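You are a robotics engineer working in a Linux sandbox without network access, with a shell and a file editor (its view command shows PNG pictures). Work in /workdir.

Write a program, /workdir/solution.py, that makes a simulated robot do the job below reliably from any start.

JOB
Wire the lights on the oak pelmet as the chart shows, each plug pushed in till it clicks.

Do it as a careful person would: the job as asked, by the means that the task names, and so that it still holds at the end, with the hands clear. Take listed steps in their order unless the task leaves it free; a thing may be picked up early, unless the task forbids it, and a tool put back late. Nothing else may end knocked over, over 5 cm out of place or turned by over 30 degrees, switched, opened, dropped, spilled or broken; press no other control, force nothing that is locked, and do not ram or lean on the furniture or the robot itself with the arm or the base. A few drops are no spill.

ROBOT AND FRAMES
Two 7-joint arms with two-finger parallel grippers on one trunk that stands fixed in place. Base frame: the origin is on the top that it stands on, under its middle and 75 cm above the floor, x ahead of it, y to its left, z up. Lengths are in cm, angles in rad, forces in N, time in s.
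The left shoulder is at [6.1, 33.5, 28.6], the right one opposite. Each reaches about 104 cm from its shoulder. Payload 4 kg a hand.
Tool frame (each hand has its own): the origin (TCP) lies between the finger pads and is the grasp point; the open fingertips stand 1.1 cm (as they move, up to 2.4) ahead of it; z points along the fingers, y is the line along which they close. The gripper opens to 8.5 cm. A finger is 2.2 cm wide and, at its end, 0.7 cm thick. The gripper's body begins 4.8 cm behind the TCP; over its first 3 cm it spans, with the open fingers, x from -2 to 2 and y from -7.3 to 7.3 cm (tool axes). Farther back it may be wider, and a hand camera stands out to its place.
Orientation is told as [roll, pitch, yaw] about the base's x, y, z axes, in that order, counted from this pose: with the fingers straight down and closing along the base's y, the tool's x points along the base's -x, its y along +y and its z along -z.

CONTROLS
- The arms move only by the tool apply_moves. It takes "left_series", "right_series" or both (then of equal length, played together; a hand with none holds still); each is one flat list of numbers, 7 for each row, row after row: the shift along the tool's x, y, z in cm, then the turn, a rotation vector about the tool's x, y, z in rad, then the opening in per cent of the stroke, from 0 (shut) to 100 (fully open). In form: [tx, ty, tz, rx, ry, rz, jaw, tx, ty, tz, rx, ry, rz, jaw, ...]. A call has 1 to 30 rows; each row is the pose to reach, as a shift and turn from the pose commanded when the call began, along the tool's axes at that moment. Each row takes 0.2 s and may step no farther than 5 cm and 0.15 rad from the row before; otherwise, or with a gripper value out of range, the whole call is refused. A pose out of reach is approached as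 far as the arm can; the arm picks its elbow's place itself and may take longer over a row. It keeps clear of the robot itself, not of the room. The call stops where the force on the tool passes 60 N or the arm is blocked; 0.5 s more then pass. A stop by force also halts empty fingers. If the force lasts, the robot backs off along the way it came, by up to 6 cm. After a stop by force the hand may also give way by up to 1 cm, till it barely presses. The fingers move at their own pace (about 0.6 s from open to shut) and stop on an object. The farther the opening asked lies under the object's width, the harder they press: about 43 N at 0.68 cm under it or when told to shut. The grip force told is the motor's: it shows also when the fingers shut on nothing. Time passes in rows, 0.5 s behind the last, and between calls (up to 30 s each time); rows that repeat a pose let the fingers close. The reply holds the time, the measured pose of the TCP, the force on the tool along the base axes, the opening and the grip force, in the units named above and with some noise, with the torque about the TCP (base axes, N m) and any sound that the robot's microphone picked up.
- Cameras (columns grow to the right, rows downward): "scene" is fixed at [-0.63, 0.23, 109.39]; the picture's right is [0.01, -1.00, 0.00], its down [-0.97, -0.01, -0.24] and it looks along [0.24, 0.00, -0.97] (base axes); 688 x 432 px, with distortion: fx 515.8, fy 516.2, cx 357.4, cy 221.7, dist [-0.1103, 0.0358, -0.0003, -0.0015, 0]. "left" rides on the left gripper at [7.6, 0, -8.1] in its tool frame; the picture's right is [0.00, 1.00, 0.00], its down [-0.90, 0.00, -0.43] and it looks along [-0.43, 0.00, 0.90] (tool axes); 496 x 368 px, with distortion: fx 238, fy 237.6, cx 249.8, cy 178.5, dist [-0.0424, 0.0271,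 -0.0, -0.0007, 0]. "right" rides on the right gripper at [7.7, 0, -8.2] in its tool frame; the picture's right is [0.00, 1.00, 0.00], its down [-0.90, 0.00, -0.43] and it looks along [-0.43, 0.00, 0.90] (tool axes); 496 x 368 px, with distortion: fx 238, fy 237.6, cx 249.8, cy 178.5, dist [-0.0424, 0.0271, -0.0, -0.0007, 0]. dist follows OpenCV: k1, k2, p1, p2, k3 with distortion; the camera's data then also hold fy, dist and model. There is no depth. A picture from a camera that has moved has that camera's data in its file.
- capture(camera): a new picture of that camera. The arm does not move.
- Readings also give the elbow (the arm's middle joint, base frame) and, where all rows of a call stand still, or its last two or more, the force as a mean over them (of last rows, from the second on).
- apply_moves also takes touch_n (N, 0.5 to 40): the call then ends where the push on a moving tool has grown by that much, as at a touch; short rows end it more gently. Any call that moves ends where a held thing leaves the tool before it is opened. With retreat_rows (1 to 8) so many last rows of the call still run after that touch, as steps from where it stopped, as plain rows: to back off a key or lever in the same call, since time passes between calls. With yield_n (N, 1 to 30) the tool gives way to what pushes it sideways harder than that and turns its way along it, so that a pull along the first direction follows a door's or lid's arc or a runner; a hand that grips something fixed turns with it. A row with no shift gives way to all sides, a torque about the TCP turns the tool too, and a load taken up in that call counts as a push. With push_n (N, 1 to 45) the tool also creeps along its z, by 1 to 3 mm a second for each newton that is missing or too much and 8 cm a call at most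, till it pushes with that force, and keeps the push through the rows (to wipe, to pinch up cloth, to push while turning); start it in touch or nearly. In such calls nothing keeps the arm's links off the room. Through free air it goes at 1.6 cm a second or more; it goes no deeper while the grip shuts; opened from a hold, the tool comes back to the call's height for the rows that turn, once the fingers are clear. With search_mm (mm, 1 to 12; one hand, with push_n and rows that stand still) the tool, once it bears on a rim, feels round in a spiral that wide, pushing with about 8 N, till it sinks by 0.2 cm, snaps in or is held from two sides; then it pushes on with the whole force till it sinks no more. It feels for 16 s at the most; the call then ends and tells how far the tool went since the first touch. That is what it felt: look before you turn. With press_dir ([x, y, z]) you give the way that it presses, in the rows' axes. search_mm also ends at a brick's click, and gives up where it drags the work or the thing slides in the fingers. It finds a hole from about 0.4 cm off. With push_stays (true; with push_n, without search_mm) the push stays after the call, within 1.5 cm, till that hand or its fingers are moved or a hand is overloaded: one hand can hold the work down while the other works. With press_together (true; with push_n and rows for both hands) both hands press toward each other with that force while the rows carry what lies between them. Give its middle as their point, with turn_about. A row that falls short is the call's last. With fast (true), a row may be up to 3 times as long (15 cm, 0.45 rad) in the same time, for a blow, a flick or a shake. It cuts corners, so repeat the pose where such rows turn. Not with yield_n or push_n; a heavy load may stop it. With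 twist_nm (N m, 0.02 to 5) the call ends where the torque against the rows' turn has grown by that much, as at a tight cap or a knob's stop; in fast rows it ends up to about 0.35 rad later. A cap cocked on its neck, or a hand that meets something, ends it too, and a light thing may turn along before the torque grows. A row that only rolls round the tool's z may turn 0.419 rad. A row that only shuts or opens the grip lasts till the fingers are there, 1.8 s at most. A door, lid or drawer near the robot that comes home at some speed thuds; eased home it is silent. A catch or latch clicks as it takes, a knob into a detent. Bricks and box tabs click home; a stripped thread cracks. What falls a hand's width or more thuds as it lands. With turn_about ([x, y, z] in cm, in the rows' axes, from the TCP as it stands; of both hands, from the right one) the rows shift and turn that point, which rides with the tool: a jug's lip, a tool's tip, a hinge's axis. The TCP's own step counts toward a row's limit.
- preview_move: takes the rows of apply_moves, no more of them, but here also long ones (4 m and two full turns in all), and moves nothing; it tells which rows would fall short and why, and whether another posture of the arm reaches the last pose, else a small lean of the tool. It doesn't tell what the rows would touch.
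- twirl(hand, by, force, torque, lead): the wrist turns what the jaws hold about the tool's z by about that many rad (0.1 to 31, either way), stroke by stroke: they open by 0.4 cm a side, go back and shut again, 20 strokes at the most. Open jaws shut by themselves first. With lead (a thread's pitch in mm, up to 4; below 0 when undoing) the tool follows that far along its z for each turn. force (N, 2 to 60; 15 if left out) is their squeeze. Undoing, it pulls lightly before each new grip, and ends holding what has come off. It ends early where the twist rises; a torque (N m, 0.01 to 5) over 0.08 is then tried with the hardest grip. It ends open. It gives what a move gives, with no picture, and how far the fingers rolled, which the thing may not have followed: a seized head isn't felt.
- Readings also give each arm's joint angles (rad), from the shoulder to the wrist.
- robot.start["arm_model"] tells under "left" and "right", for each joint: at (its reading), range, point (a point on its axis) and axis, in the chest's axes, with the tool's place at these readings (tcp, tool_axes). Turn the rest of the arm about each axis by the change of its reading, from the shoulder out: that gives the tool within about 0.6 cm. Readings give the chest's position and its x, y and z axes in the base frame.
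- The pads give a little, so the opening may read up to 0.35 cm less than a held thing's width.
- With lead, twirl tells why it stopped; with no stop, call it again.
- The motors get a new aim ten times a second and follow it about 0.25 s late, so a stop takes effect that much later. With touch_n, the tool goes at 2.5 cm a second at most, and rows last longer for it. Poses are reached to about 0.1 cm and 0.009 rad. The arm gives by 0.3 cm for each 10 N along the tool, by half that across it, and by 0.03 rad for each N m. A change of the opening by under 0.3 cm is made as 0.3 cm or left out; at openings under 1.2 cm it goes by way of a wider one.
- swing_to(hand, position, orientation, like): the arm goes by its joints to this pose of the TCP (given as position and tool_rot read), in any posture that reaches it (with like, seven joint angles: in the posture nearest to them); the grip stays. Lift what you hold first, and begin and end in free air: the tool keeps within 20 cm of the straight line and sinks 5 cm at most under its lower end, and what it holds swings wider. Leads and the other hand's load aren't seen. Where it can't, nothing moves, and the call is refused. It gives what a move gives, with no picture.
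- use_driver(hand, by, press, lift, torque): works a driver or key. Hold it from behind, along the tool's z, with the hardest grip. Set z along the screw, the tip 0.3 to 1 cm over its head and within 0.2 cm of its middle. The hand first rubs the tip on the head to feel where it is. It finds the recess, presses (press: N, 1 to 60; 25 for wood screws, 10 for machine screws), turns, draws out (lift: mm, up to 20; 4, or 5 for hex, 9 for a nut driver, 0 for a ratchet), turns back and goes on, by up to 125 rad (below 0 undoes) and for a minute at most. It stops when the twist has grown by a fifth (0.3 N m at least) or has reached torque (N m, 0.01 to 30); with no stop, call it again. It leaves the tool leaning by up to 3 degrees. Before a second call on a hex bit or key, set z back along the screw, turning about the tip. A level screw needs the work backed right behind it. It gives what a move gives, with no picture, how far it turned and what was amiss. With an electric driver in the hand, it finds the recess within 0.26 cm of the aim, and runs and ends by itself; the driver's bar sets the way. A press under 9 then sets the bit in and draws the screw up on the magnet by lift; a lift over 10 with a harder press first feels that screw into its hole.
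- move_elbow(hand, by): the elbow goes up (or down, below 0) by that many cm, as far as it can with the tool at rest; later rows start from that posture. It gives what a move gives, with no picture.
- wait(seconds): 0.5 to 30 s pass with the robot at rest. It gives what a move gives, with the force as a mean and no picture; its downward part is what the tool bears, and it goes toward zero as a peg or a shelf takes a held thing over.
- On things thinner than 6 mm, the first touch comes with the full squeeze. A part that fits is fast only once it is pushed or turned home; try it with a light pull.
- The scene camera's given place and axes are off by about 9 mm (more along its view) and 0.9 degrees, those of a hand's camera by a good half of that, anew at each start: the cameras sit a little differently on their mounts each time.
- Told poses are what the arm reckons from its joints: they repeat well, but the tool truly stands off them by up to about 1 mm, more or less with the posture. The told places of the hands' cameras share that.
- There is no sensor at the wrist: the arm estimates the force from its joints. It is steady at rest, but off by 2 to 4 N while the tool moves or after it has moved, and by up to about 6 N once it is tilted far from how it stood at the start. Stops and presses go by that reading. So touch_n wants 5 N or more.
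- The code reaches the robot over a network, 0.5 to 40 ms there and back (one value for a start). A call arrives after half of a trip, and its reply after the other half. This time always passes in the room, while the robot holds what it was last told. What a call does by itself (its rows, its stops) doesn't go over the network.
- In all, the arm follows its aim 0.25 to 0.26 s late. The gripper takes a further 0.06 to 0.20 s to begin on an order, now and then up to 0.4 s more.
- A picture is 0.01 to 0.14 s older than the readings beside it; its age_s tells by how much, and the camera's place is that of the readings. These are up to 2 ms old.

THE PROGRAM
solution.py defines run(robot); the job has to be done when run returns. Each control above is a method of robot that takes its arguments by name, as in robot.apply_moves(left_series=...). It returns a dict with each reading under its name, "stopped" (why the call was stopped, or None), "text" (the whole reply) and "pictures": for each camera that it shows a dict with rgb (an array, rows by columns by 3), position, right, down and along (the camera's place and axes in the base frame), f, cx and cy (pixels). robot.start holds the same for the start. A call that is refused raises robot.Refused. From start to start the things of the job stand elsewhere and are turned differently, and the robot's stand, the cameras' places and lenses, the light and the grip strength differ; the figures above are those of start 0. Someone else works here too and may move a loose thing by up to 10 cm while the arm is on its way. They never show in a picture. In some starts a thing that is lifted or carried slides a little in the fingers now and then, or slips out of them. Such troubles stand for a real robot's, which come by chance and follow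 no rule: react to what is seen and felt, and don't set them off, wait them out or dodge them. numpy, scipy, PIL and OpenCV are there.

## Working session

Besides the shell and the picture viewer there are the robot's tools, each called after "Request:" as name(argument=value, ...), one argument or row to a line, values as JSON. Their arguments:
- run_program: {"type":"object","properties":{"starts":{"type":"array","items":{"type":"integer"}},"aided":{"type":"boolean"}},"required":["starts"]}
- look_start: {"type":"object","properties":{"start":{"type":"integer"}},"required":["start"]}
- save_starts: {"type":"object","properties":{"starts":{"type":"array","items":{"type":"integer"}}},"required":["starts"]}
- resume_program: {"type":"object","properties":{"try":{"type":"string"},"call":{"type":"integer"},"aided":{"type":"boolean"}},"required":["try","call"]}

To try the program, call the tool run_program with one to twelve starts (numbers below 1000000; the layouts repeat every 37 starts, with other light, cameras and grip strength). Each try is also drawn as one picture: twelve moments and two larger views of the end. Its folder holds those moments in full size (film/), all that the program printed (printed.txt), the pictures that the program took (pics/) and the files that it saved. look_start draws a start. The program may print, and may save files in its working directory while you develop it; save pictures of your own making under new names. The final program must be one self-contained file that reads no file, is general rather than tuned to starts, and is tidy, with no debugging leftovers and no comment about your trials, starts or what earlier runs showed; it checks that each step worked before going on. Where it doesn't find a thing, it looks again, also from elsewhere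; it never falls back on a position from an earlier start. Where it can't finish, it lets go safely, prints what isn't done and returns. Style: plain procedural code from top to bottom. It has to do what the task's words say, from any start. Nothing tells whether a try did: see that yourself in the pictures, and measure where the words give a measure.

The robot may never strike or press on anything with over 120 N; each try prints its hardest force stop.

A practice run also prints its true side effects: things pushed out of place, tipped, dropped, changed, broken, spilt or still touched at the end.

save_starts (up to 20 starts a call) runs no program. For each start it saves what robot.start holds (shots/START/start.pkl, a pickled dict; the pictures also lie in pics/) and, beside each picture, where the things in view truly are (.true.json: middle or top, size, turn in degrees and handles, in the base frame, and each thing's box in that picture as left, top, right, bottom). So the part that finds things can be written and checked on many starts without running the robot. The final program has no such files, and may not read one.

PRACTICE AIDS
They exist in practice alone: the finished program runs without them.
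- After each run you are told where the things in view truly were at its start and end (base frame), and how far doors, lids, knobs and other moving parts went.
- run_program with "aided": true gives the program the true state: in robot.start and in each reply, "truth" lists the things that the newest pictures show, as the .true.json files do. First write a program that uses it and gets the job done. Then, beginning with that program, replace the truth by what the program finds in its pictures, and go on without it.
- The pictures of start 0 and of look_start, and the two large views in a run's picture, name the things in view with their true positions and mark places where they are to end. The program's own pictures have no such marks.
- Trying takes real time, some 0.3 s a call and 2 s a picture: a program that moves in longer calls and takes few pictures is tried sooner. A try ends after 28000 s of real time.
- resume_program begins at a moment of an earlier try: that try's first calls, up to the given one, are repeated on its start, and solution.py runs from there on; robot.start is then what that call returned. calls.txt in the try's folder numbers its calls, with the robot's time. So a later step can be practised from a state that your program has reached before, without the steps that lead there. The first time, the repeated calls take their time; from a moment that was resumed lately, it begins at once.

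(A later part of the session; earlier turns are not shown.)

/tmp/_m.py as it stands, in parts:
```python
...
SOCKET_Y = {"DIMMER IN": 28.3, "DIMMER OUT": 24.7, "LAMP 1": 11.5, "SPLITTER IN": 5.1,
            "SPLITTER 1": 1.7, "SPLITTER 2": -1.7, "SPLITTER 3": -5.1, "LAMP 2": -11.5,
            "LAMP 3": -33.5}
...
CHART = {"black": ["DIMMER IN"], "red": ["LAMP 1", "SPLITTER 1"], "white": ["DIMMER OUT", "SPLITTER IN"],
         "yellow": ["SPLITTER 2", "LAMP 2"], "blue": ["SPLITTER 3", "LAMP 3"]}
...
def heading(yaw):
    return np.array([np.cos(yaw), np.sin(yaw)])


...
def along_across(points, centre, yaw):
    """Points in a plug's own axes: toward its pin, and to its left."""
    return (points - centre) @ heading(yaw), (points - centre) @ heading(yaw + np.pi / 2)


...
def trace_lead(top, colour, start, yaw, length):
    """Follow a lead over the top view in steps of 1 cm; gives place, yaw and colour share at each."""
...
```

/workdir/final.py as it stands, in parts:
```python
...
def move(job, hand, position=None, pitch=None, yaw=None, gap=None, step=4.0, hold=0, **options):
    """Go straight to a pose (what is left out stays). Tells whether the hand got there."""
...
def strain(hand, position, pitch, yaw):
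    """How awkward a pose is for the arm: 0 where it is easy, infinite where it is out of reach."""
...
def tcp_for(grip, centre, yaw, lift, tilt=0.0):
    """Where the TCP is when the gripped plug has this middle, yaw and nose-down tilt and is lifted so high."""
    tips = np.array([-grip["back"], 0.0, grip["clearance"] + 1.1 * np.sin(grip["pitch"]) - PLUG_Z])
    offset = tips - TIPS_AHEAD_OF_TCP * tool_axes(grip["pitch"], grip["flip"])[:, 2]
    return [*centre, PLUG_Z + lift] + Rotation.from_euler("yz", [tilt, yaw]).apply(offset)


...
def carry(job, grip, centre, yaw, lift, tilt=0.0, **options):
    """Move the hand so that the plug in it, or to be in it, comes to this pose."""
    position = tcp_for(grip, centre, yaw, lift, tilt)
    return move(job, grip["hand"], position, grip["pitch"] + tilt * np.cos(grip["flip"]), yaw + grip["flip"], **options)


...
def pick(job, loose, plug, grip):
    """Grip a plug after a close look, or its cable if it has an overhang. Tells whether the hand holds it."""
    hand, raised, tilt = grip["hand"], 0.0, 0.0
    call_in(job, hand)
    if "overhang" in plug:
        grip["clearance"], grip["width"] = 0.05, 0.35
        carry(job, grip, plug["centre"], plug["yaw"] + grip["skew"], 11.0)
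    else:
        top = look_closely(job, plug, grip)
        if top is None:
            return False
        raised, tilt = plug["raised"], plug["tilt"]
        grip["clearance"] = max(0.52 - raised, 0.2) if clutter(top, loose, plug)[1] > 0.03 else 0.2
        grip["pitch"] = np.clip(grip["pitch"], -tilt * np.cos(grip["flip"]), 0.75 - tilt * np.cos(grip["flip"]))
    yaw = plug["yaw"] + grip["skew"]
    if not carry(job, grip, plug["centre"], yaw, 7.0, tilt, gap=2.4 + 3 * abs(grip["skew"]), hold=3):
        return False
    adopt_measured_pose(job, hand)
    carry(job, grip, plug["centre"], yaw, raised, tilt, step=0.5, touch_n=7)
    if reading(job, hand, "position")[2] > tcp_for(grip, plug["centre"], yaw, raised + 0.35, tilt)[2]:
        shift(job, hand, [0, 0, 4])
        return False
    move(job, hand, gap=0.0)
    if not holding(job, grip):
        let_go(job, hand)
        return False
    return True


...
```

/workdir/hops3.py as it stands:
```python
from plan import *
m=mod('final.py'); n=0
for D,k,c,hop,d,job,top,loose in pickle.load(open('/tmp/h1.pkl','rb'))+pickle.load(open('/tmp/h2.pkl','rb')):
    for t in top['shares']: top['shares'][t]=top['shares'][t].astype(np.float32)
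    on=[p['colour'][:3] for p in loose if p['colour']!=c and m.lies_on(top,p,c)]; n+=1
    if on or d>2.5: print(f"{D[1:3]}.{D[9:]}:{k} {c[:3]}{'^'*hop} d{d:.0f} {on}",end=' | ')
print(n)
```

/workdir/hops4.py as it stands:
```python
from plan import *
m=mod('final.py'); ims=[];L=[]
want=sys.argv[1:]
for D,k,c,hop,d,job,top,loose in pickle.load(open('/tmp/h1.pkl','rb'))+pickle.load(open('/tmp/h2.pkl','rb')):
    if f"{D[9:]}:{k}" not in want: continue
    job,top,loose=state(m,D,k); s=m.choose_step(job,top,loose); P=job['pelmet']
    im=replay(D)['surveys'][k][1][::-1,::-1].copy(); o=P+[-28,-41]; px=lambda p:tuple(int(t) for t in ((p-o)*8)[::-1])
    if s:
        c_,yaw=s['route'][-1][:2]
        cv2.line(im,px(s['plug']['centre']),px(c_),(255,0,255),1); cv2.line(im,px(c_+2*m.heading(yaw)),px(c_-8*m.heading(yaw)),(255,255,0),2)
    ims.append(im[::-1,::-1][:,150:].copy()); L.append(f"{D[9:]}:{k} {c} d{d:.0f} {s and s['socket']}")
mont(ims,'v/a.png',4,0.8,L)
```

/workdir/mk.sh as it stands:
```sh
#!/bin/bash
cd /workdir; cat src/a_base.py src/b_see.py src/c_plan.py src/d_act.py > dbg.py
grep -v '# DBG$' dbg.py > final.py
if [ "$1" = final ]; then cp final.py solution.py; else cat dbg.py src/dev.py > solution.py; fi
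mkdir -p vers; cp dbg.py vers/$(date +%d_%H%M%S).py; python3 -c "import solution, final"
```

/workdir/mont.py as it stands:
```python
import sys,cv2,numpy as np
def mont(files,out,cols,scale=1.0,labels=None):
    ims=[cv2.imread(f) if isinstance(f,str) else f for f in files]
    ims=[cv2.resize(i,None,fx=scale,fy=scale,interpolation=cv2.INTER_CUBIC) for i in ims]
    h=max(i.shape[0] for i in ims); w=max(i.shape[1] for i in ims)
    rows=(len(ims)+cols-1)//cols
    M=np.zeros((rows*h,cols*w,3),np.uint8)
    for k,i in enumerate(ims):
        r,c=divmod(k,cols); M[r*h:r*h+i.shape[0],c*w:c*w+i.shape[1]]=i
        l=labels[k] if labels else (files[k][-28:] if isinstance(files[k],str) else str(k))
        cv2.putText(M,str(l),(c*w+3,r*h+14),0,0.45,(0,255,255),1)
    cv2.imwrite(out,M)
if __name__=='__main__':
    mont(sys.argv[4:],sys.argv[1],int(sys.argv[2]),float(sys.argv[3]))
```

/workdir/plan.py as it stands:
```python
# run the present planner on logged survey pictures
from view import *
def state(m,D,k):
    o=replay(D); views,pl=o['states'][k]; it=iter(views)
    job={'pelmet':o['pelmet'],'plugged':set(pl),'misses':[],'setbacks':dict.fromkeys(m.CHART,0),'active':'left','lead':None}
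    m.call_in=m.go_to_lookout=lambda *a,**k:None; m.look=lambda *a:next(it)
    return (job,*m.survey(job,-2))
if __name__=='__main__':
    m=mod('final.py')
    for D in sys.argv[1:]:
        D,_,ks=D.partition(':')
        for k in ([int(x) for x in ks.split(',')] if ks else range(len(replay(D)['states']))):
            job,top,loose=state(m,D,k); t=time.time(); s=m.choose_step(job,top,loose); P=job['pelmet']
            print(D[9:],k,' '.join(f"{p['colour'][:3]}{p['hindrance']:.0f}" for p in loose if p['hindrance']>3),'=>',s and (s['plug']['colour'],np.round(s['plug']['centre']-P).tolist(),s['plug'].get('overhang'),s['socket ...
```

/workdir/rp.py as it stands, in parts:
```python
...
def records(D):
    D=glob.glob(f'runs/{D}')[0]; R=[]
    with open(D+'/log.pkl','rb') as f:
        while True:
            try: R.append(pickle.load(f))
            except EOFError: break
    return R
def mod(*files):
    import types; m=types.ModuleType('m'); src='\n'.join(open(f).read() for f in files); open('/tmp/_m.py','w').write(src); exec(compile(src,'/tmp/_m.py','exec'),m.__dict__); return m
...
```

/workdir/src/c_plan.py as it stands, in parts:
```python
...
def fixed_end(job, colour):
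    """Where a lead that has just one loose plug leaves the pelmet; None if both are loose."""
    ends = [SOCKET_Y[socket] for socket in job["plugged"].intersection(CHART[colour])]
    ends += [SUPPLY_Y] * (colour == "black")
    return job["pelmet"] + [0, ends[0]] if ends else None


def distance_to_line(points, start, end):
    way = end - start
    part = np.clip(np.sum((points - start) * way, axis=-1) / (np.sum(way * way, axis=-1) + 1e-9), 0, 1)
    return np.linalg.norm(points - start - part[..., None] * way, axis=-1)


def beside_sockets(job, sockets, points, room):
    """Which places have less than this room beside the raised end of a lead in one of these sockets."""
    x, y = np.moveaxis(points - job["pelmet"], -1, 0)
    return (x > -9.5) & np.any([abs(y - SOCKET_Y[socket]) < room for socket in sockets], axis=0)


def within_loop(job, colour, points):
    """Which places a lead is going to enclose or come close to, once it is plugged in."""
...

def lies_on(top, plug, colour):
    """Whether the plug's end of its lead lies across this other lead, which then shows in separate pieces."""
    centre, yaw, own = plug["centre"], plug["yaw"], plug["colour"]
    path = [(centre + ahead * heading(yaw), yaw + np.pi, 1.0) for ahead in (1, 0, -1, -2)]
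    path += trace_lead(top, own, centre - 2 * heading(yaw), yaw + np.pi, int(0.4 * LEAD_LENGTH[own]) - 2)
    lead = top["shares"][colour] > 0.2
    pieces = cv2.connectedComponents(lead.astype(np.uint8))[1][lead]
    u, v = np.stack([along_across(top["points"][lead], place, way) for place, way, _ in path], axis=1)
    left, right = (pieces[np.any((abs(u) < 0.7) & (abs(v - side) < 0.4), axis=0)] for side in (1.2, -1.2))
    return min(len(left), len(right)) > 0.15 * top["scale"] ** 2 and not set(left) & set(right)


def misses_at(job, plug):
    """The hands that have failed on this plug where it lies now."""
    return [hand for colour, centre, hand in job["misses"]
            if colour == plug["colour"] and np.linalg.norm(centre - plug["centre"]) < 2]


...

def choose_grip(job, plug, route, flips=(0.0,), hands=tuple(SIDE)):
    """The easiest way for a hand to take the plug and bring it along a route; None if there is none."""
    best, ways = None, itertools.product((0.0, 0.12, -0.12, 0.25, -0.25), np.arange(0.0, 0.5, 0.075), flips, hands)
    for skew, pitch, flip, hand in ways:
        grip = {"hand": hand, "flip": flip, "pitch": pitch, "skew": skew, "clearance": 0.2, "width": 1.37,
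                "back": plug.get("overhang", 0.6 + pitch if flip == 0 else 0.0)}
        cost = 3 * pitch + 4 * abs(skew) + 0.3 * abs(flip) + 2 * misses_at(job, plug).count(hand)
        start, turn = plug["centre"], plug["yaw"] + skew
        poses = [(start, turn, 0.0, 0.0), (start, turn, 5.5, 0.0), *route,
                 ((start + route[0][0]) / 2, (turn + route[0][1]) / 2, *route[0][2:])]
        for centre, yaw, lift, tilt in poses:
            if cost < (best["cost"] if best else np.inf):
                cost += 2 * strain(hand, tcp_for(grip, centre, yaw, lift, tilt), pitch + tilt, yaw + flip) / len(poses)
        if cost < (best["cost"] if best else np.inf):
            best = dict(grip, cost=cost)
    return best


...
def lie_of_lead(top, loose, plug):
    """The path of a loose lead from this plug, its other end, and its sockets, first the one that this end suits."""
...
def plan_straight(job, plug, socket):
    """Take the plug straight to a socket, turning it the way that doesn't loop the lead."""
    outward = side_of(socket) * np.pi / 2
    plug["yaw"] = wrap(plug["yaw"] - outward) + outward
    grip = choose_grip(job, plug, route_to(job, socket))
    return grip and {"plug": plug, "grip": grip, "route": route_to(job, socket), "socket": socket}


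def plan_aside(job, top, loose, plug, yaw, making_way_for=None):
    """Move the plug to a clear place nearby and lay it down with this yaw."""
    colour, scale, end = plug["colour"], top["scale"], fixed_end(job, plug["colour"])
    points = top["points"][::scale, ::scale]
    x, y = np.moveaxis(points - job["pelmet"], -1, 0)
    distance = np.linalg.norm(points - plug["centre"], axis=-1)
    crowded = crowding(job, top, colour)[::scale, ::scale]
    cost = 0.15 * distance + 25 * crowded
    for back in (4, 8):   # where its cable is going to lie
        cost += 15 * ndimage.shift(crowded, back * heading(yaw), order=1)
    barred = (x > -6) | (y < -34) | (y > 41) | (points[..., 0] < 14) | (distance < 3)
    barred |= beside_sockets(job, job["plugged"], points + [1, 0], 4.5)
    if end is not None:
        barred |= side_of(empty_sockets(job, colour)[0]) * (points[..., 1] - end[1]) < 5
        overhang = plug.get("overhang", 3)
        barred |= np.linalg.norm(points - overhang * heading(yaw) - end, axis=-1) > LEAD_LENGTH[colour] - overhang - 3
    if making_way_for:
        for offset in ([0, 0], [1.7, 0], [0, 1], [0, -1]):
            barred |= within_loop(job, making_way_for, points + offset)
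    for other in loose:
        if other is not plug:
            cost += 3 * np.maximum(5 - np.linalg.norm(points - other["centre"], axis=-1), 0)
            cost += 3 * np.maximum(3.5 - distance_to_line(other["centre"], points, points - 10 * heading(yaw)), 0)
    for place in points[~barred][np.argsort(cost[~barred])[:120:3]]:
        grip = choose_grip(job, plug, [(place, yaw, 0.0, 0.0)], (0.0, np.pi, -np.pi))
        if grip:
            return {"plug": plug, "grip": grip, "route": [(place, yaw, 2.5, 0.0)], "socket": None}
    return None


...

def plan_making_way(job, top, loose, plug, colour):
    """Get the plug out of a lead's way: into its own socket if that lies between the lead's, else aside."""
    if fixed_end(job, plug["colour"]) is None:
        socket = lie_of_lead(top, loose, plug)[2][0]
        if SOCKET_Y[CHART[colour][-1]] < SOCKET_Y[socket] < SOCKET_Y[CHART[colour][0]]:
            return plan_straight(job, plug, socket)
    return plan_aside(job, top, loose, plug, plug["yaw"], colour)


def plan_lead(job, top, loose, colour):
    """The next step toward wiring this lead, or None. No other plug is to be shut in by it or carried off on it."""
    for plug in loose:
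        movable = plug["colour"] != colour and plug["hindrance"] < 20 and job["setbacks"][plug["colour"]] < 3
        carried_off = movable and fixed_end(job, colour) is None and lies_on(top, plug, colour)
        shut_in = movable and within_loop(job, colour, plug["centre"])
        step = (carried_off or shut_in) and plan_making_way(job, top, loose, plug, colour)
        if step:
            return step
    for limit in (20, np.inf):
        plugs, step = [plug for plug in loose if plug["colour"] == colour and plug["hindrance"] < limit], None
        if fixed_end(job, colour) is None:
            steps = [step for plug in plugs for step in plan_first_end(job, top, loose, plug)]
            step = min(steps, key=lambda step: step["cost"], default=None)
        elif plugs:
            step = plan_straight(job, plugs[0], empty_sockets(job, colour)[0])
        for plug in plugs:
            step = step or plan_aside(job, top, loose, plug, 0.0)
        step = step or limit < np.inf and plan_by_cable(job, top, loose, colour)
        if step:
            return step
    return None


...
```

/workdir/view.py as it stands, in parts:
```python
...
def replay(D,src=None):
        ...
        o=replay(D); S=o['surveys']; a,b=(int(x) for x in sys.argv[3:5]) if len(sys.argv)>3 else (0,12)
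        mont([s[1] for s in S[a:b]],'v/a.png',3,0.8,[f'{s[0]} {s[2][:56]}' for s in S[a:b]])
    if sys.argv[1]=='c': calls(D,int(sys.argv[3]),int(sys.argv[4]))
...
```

View /workdir/v/a.png

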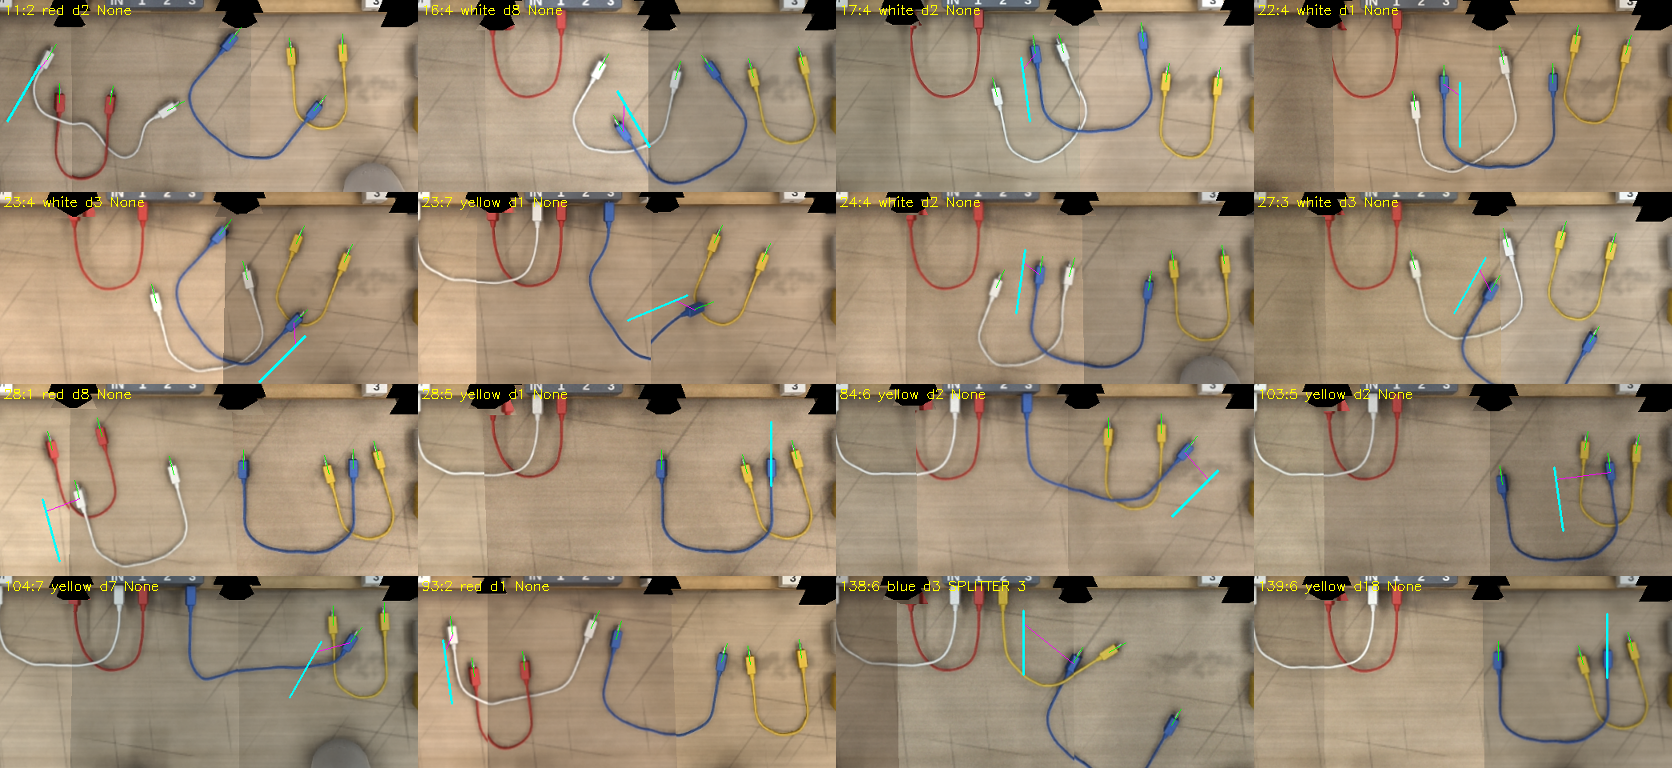

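```bash
cd /workdir && cp src/c_plan.py /tmp/c_plan_022plus.py && python3 - <<'E'
s=open('src/c_plan.py').read()
a=s.index('def lies_on'); b=s.index('def misses_at')
s=s[:a]+'''def past_crossing(top, plug, colour):
    """Where the plug's cable runs on after it has crossed over this other lead near the plug; None if it doesn't."""
    centre, yaw = plug["centre"], plug["yaw"]
    path = [(centre + ahead * heading(yaw), yaw + np.pi, 1.0) for ahead in (1, 0, -1, -2)]
    path += trace_lead(top, plug["colour"], centre - 2 * heading(yaw), yaw + np.pi, 14)
    lead = top["shares"][colour] > 0.2
    pieces = cv2.connectedComponents(lead.astype(np.uint8))[1][lead]   # the lower lead shows in pieces
    u, v = np.stack([along_across(top["points"][lead], place, way) for place, way, _ in path[:-4]], axis=1)
    beside = (abs(u) < 0.7) & (abs(abs(v) - 1.2) < 0.4)
    left, right = (pieces[np.any(beside & (side * v > 0), axis=0)] for side in (1, -1))
    if min(len(left), len(right)) < 0.15 * top["scale"] ** 2 or set(left) & set(right):
        return None
    return path[np.flatnonzero(beside.any(axis=1))[-1] + 4][0]


'''+s[b:]
s=s.replace('''def plan_aside(job, top, loose, plug, yaw, making_way_for=None):
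    """Move the plug to a clear place nearby and lay it down with this yaw."""''','''def plan_aside(job, top, loose, plug, yaw, ruled_out=False):
    """Move the plug to a clear place nearby, one of the top view's whole centimetres, and lay it down with this yaw."""''')
s=s.replace('''    barred |= beside_sockets(job, job["plugged"], points + [1, 0], 4.5)
''','''    barred |= ruled_out | beside_sockets(job, job["plugged"], points + [1, 0], 4.5)
''')
s=s.replace('''    if making_way_for:
        for offset in ([0, 0], [1.7, 0], [0, 1], [0, -1]):
            barred |= within_loop(job, making_way_for, points + offset)
''','')
a=s.index('def plan_making_way'); b=s.index('    for limit in (20, np.inf):')
s=s[:a]+'''def plan_making_way(job, top, loose, plug, colour):
    """A step that keeps the plug from being shut in by this other lead or carried off on it; None if there is none."""
    shut_in = within_loop(job, colour, plug["centre"])
    if shut_in and fixed_end(job, plug["colour"]) is None:
        socket = lie_of_lead(top, loose, plug)[2][0]
        if SOCKET_Y[CHART[colour][-1]] < SOCKET_Y[socket] < SOCKET_Y[CHART[colour][0]]:
            return plan_straight(job, plug, socket)
    places, way, step = top["points"][::top["scale"], ::top["scale"]], heading(plug["yaw"]), None
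    near_loop = np.any([within_loop(job, colour, places + by) for by in ([0, 0], [1.7, 0], [0, 1], [0, -1])], axis=0)
    anchor = past_crossing(top, plug, colour) if fixed_end(job, colour) is None else None
    if anchor is not None:
        lower = top["points"][top["shares"][colour] > 0.5][::5, None, None]
        touching = distance_to_line(lower, places - 4 * way, places + 2 * way) < 2.8
        touching |= distance_to_line(lower, places - 4 * way, anchor) < 1.0
        step = plan_aside(job, top, loose, plug, plug["yaw"], near_loop | touching.any(axis=0))
    return step or (plan_aside(job, top, loose, plug, plug["yaw"], near_loop) if shut_in else None)


def plan_lead(job, top, loose, colour):
    """The next step toward wiring this lead, or None."""
    for plug in loose:
        movable = plug["colour"] != colour and plug["hindrance"] < 20 and job["setbacks"][plug["colour"]] < 3
        step = movable and plan_making_way(job, top, loose, plug, colour)
        if step:
            return step
'''+s[b:]
open('src/c_plan.py','w').write(s)
E
./mk.sh; time python3 hops4.py 11:2 16:4 17:4 22:4 23:4 23:7 24:4 27:3 28:1 84:6 103:5 104:7 93:2 139:6 143:7 95:6 76:7 80:5 81:7 89:6 11:7 79:1
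```

```text
real	0m47.111s
user	0m45.796s
sys	0m1.375s
```

View /workdir/v/a.png

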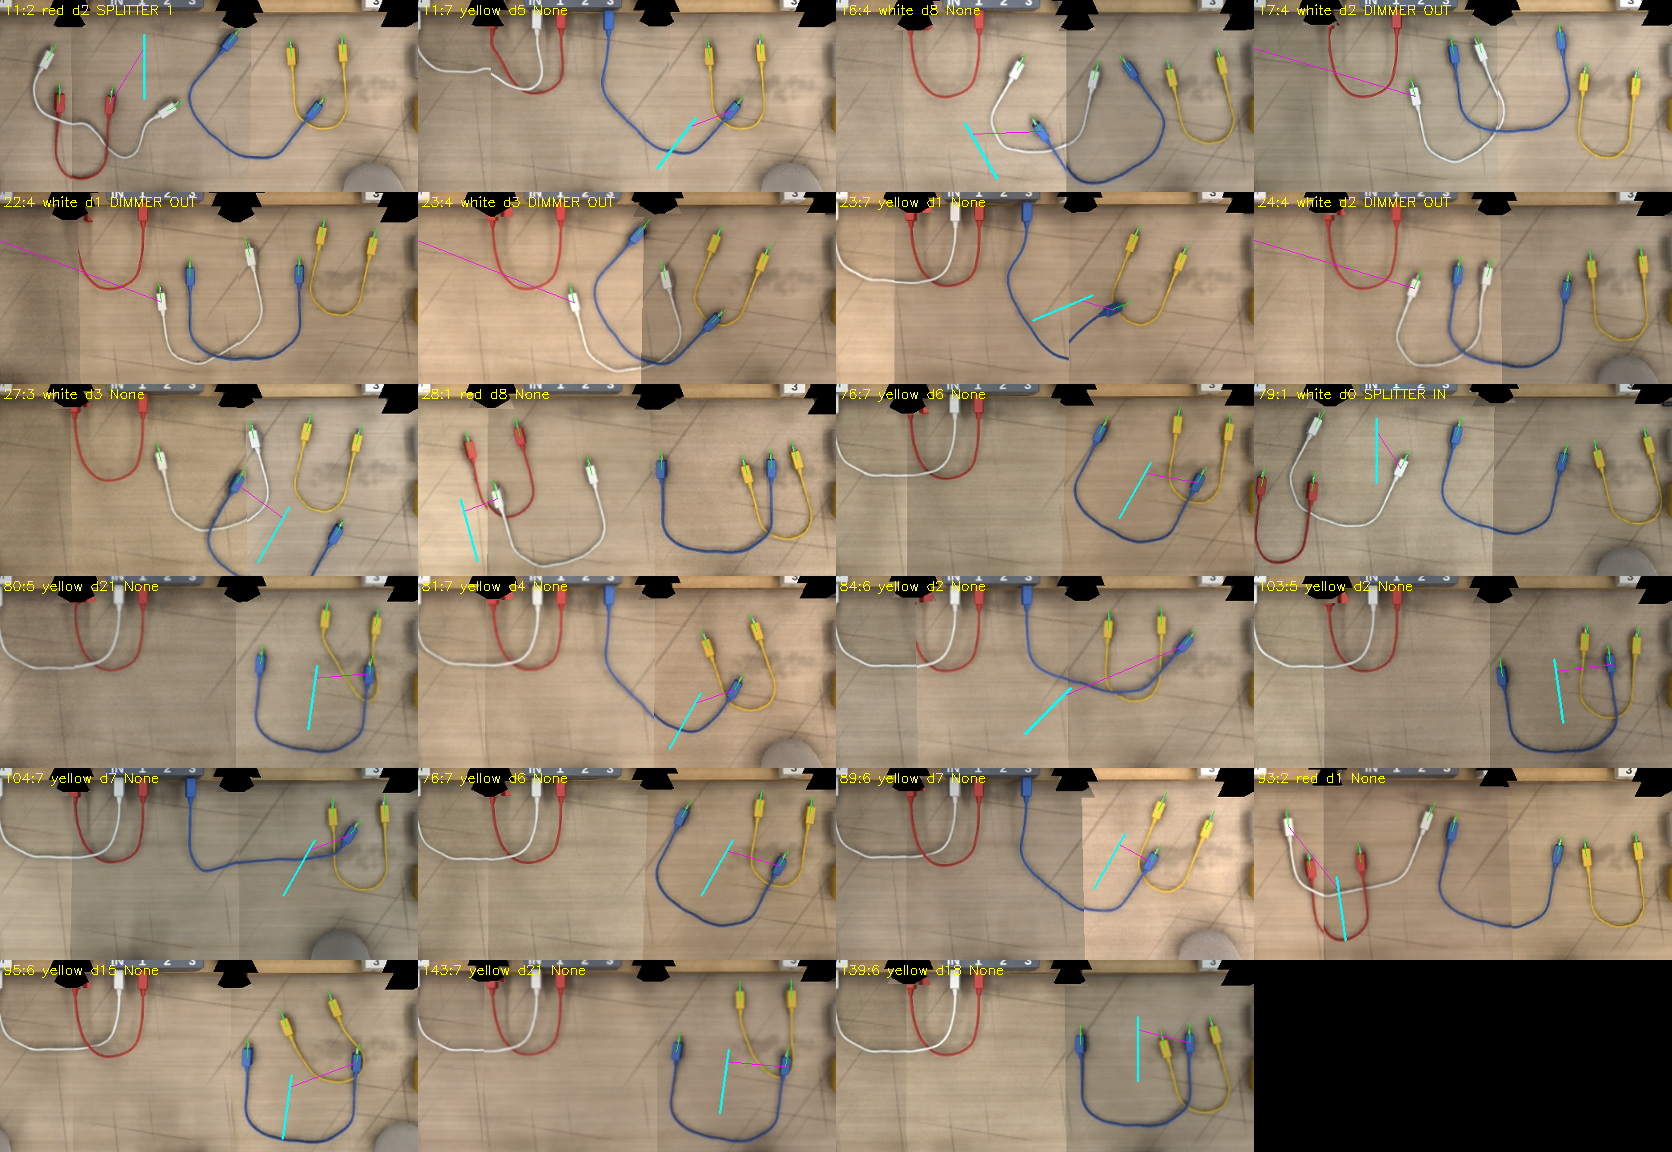

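```bash
cd /workdir && python3 - <<'E'
s=open('src/c_plan.py').read()
a=s.index('def past_crossing'); b=s.index('def misses_at')
s=s[:a]+'''def past_crossing(top, plug, colour):
    """If the plug lies in the bend of this other lead and on top of it: where its cable runs on. Else None."""
    centre, yaw = plug["centre"], plug["yaw"]
    path = [(centre + ahead * heading(yaw), yaw + np.pi, 1.0) for ahead in (1, 0, -1, -2)]
    path += trace_lead(top, plug["colour"], centre - 2 * heading(yaw), yaw + np.pi, 14)
    lead = top["shares"][colour] > 0.2
    points, pieces = top["points"][lead], cv2.connectedComponents(lead.astype(np.uint8))[1][lead]
    u, v = np.stack([along_across(points, place, way) for place, way, _ in path[:-4]], axis=1)
    beside = (abs(u) < 0.7) & (abs(abs(v) - 1.2) < 0.4)
    left, right = (pieces[np.any(beside & (side * v > 0), axis=0)] for side in (1, -1))
    if min(len(left), len(right)) < 0.15 * top["scale"] ** 2 or set(left) & set(right):
        return None   # a lead that is crossed from above shows on both sides, in separate pieces
    bend = cv2.convexHull(points[np.isin(pieces, np.r_[left, right])].astype(np.float32))
    inside = cv2.pointPolygonTest(bend, centre.tolist(), True) > -1.5
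    return path[np.flatnonzero(beside.any(axis=1))[-1] + 4][0] if inside else None


'''+s[b:]
open('src/c_plan.py','w').write(s)
E
./mk.sh; sed -i 's/m.lies_on(top,p,c)/m.past_crossing(top,p,c) is not None/' hops3.py; python3 hops3.py; awk 'length>120' final.py; python3 - <<'E'
from view import *
S=replay('022_start133')['surveys'][2:5]+replay('022_start159')['surveys'][2:5]+replay('022_start171')['surveys'][7:10]
mont([s[1] for s in S],'v/a.png',3,0.8,[f'{s[0]} {s[2][:56]}' for s in S])
print(replay('022_start171')['ev'])
E
```

```text
14.11:7 yel^ d5 ['blu'] | 14.16:4 whi^ d8 ['blu'] | 14.23:4 whi^ d3 [] | 14.23:7 yel^ d1 ['blu'] | 14.27:3 whi^ d3 ['blu'] | 14.28:1 red^ d8 ['whi'] | 14.28:5 yel^ d1 ['blu'] | 15.76:7 yel^ d6 ['blu'] | 15.79:1 whi d0 ['red'] | 15.80:5 yel^ d21 ['blu'] | 15.81:7 yel^ d4 ['blu'] | 19.103:5 yel^ d2 ['blu'] | 19.104:7 yel^ d7 ['blu'] | 19.106:7 yel^ d21 ['blu'] | 19.76:7 yel^ d6 ['blu'] | 19.89:6 yel^ d7 ['blu'] | 19.95:6 yel^ d15 ['blu'] | 21.118:7 yel^ d4 ['blu'] | 21.134:4 whi^ d3 [] | 21.134:7 yel^ d1 ['blu'] | 21.143:7 yel^ d21 ['blu'] | 22.138:3 whi^ d2 ['blu'] | 22.138:6 blu d3 [] | 22.139:6 yel^ d18 ['blu'] | 22.171:4 whi^ d3 [] | 22.171:9 yel^ d1 ['blu'] | 22.180:8 yel d4 [] | 22.180:9 blu d3 [] | 233
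[(64, 'red aside r'), (96, 'DIN l'), (126, 'S1 l'), (155, 'L1 l'), (190, 'DOUT l^'), (220, 'SIN r'), (251, 'S3 r'), (263, '(r0.8 t0.6)'), (264, 'unreached'), (264, 'blue aside l!'), (278, '(r0.7 t0.6)'), (279, 'unreached'), (279, 'blue aside l!'), (314, 'L2 r^'), (344, 'S2 l'), (374, 'L3 r'), (396, 'Done: all nine plugs are seen to be home.')]
```

View /workdir/v/a.png

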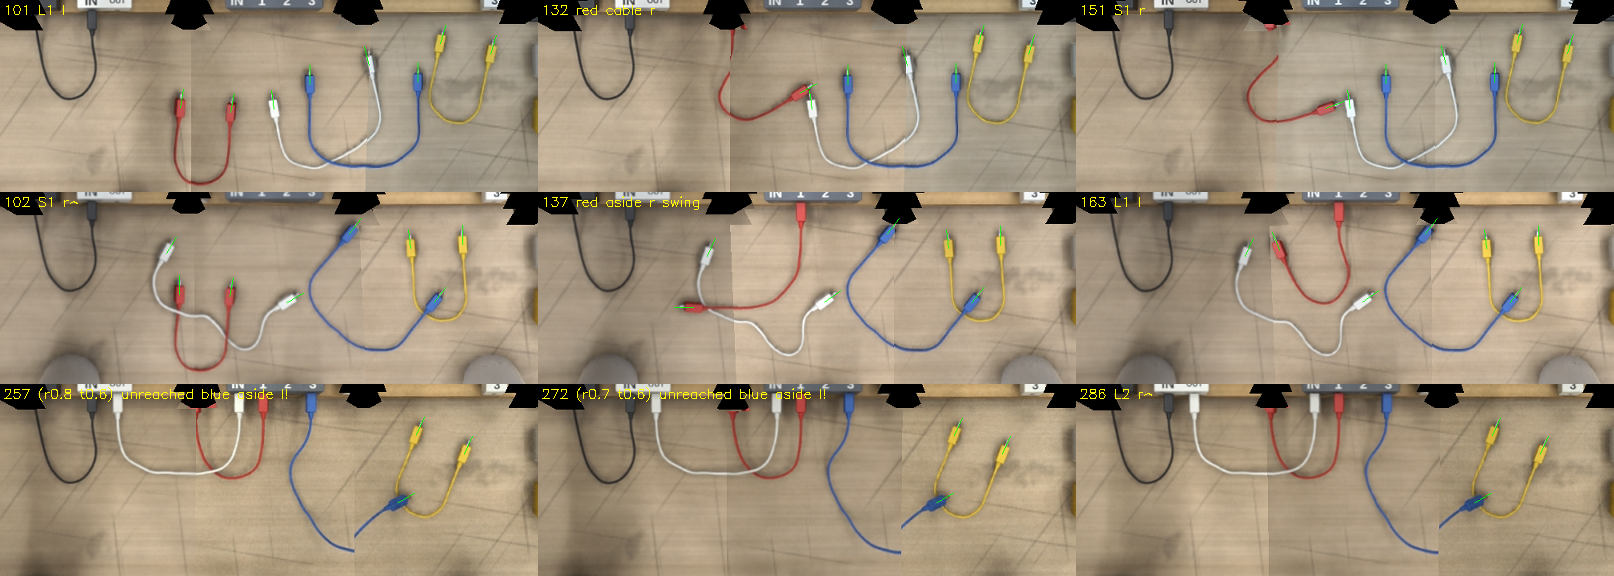

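```bash
cd /workdir && python3 view.py c 022_start171 256 266; python3 - <<'E'
from view import *
m=mod('final.py'); R=records('022_start171'); print(R[264][2]['text'][:600])
for p in np.arange(0,0.8,0.15):
  g={'back':0.6,'clearance':0.2,'pitch':0.0,'flip':0.0}
  print(round(p,2),[round(m.strain(h,m.tcp_for(g,np.array([22.,-25.]),-0.95,7,p),p,-0.95),2) for h in m.SIDE])
E
python3 view.py p 022_start171 258 264
```

```text
256 l [37.52, 22.08, 19.46] [-0.0, 0.5, 0.0] F [0, -1, 0] 8.52
257 cap left []
258 r [30.01, -58.02, 20.01] [0.0, 0.1, -0.8] F [1, -1, 0] 8.52
259 l [26.24, -29.37, 13.39] [0.0, 0.0, -1.05] F [0, 0, 0] 8.52
260 l [30.18, -27.1, 8.97] [0.0, 0.0, -1.05] F [0, -2, 0] 8.52
261 cap left []
262 l [22.4, -31.58, 8.93] [0.0, 0.0, -1.05] F [0, -1, 0] 8.52
263 cap left []
264 l [22.99, -27.23, 9.29] [0.0, 0.34, -1.2] F [-1, -2, 1] 2.4 left hand out of reach, approached as far as the arm can: row 5 (row 5: joint 4, 6 at its end (1 is at the sho
265 l [22.96, -27.18, 10.94] [0.01, 0.33, -1.2] F [0, -2, -1] 2.4
time: 411.8
left_position: [22.99, -27.23, 9.29]
left_tool_rot: [0.002, 0.336, -1.199]
left_contact_force: [-0.7, -2.5, 0.9]
left_torque: [0.34, -0.24, -0.06]
left_finger_gap: 2.4
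left_finger_force: 0.2
left_joint angles: [1.257, 1.426, -0.958, 0.093, 0.904, 1.993, 2.997]
left_elbow: [19.59, -6.28, 35.19]
left hand out of reach, approached as far as the arm can: row 5 (row 5: joint 4, 6 at its end (1 is at the shoulder); short by 1.1 cm and 0.105 rad)
right_position: [30.04, -57.96, 20.0]
right_tool_rot: [-0.002, 0.101, -0.799]
right_contact_force: [0.4, -0.9, -0.1]
right_torque: [-0.05, 0.09,
0.0 [np.float64(0.31), inf]
0.15 [np.float64(0.54), inf]
0.3 [inf, inf]
0.45 [inf, 0.0]
0.6 [inf, 0.0]
0.75 [inf, 0.0]
```

View /workdir/v/b.png

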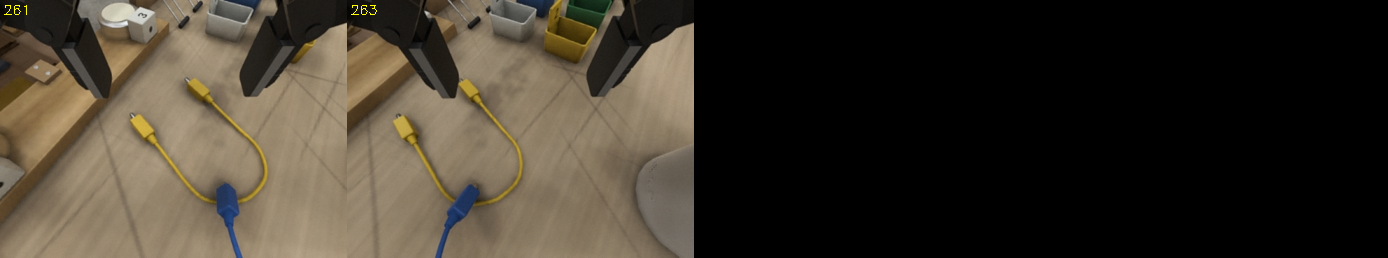

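```bash
cd /workdir && python3 - <<'E'
s=open('src/c_plan.py').read()
s=s.replace('''def choose_grip(''','''def tool_pose(grip, centre, yaw, lift, tilt=0.0):
    """The tool's position, pitch and yaw for this pose of the gripped plug."""
    return tcp_for(grip, centre, yaw, lift, tilt), grip["pitch"] + tilt * np.cos(grip["flip"]), yaw + grip["flip"]


def choose_grip(''')
s=s.replace('''        for centre, yaw, lift, tilt in poses:
            if cost < (best["cost"] if best else np.inf):
                cost += 2 * strain(hand, tcp_for(grip, centre, yaw, lift, tilt), pitch + tilt, yaw + flip) / len(poses)
''','''        for pose in poses:
            if cost < (best["cost"] if best else np.inf):
                cost += 2 * strain(hand, *tool_pose(grip, *pose)) / len(poses)
''')
open('src/c_plan.py','w').write(s)
s=open('src/d_act.py').read()
s=s.replace('''    position = tcp_for(grip, centre, yaw, lift, tilt)
    return move(job, grip["hand"], position, grip["pitch"] + tilt * np.cos(grip["flip"]), yaw + grip["flip"], **options)
''','''    return move(job, grip["hand"], *tool_pose(grip, centre, yaw, lift, tilt), **options)
''')
s=s.replace('''    yaw = plug["yaw"] + grip["skew"]
    if not carry(''','''    yaw = plug["yaw"] + grip["skew"]
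    while abs(tilt) > 0.1 and strain(hand, *tool_pose(grip, plug["centre"], yaw, 7.0, tilt)) == np.inf:
        tilt /= 2
    if not carry(''')
open('src/d_act.py','w').write(s)
E
./mk.sh; awk 'length>120' final.py; python3 plan.py 022_start171:7 022_start139:6 021_start143:7; python3 -c "
for l in (28,32,23,21,6,2,16,27,29,30,15,5): print(l+37*5,end=', ')"
```

```text
171 7  => ('blue', [-17.0, -19.0], None, None, 'l', np.float64(0.0), 1, 0.0, 0, [-15.0, -14.0]) 0.4s
139 6  => ('blue', [-11.0, -31.0], None, None, 'r', np.float64(0.08), 1, 0.0, 0, [-9.0, -23.0]) 0.4s
143 7  => ('blue', [-15.0, -33.0], None, None, 'r', np.float64(0.22), 1, 0.0, 0, [-14.0, -24.0]) 0.5s
213, 217, 208, 206, 191, 187, 201, 212, 214, 215, 200, 190, 
```

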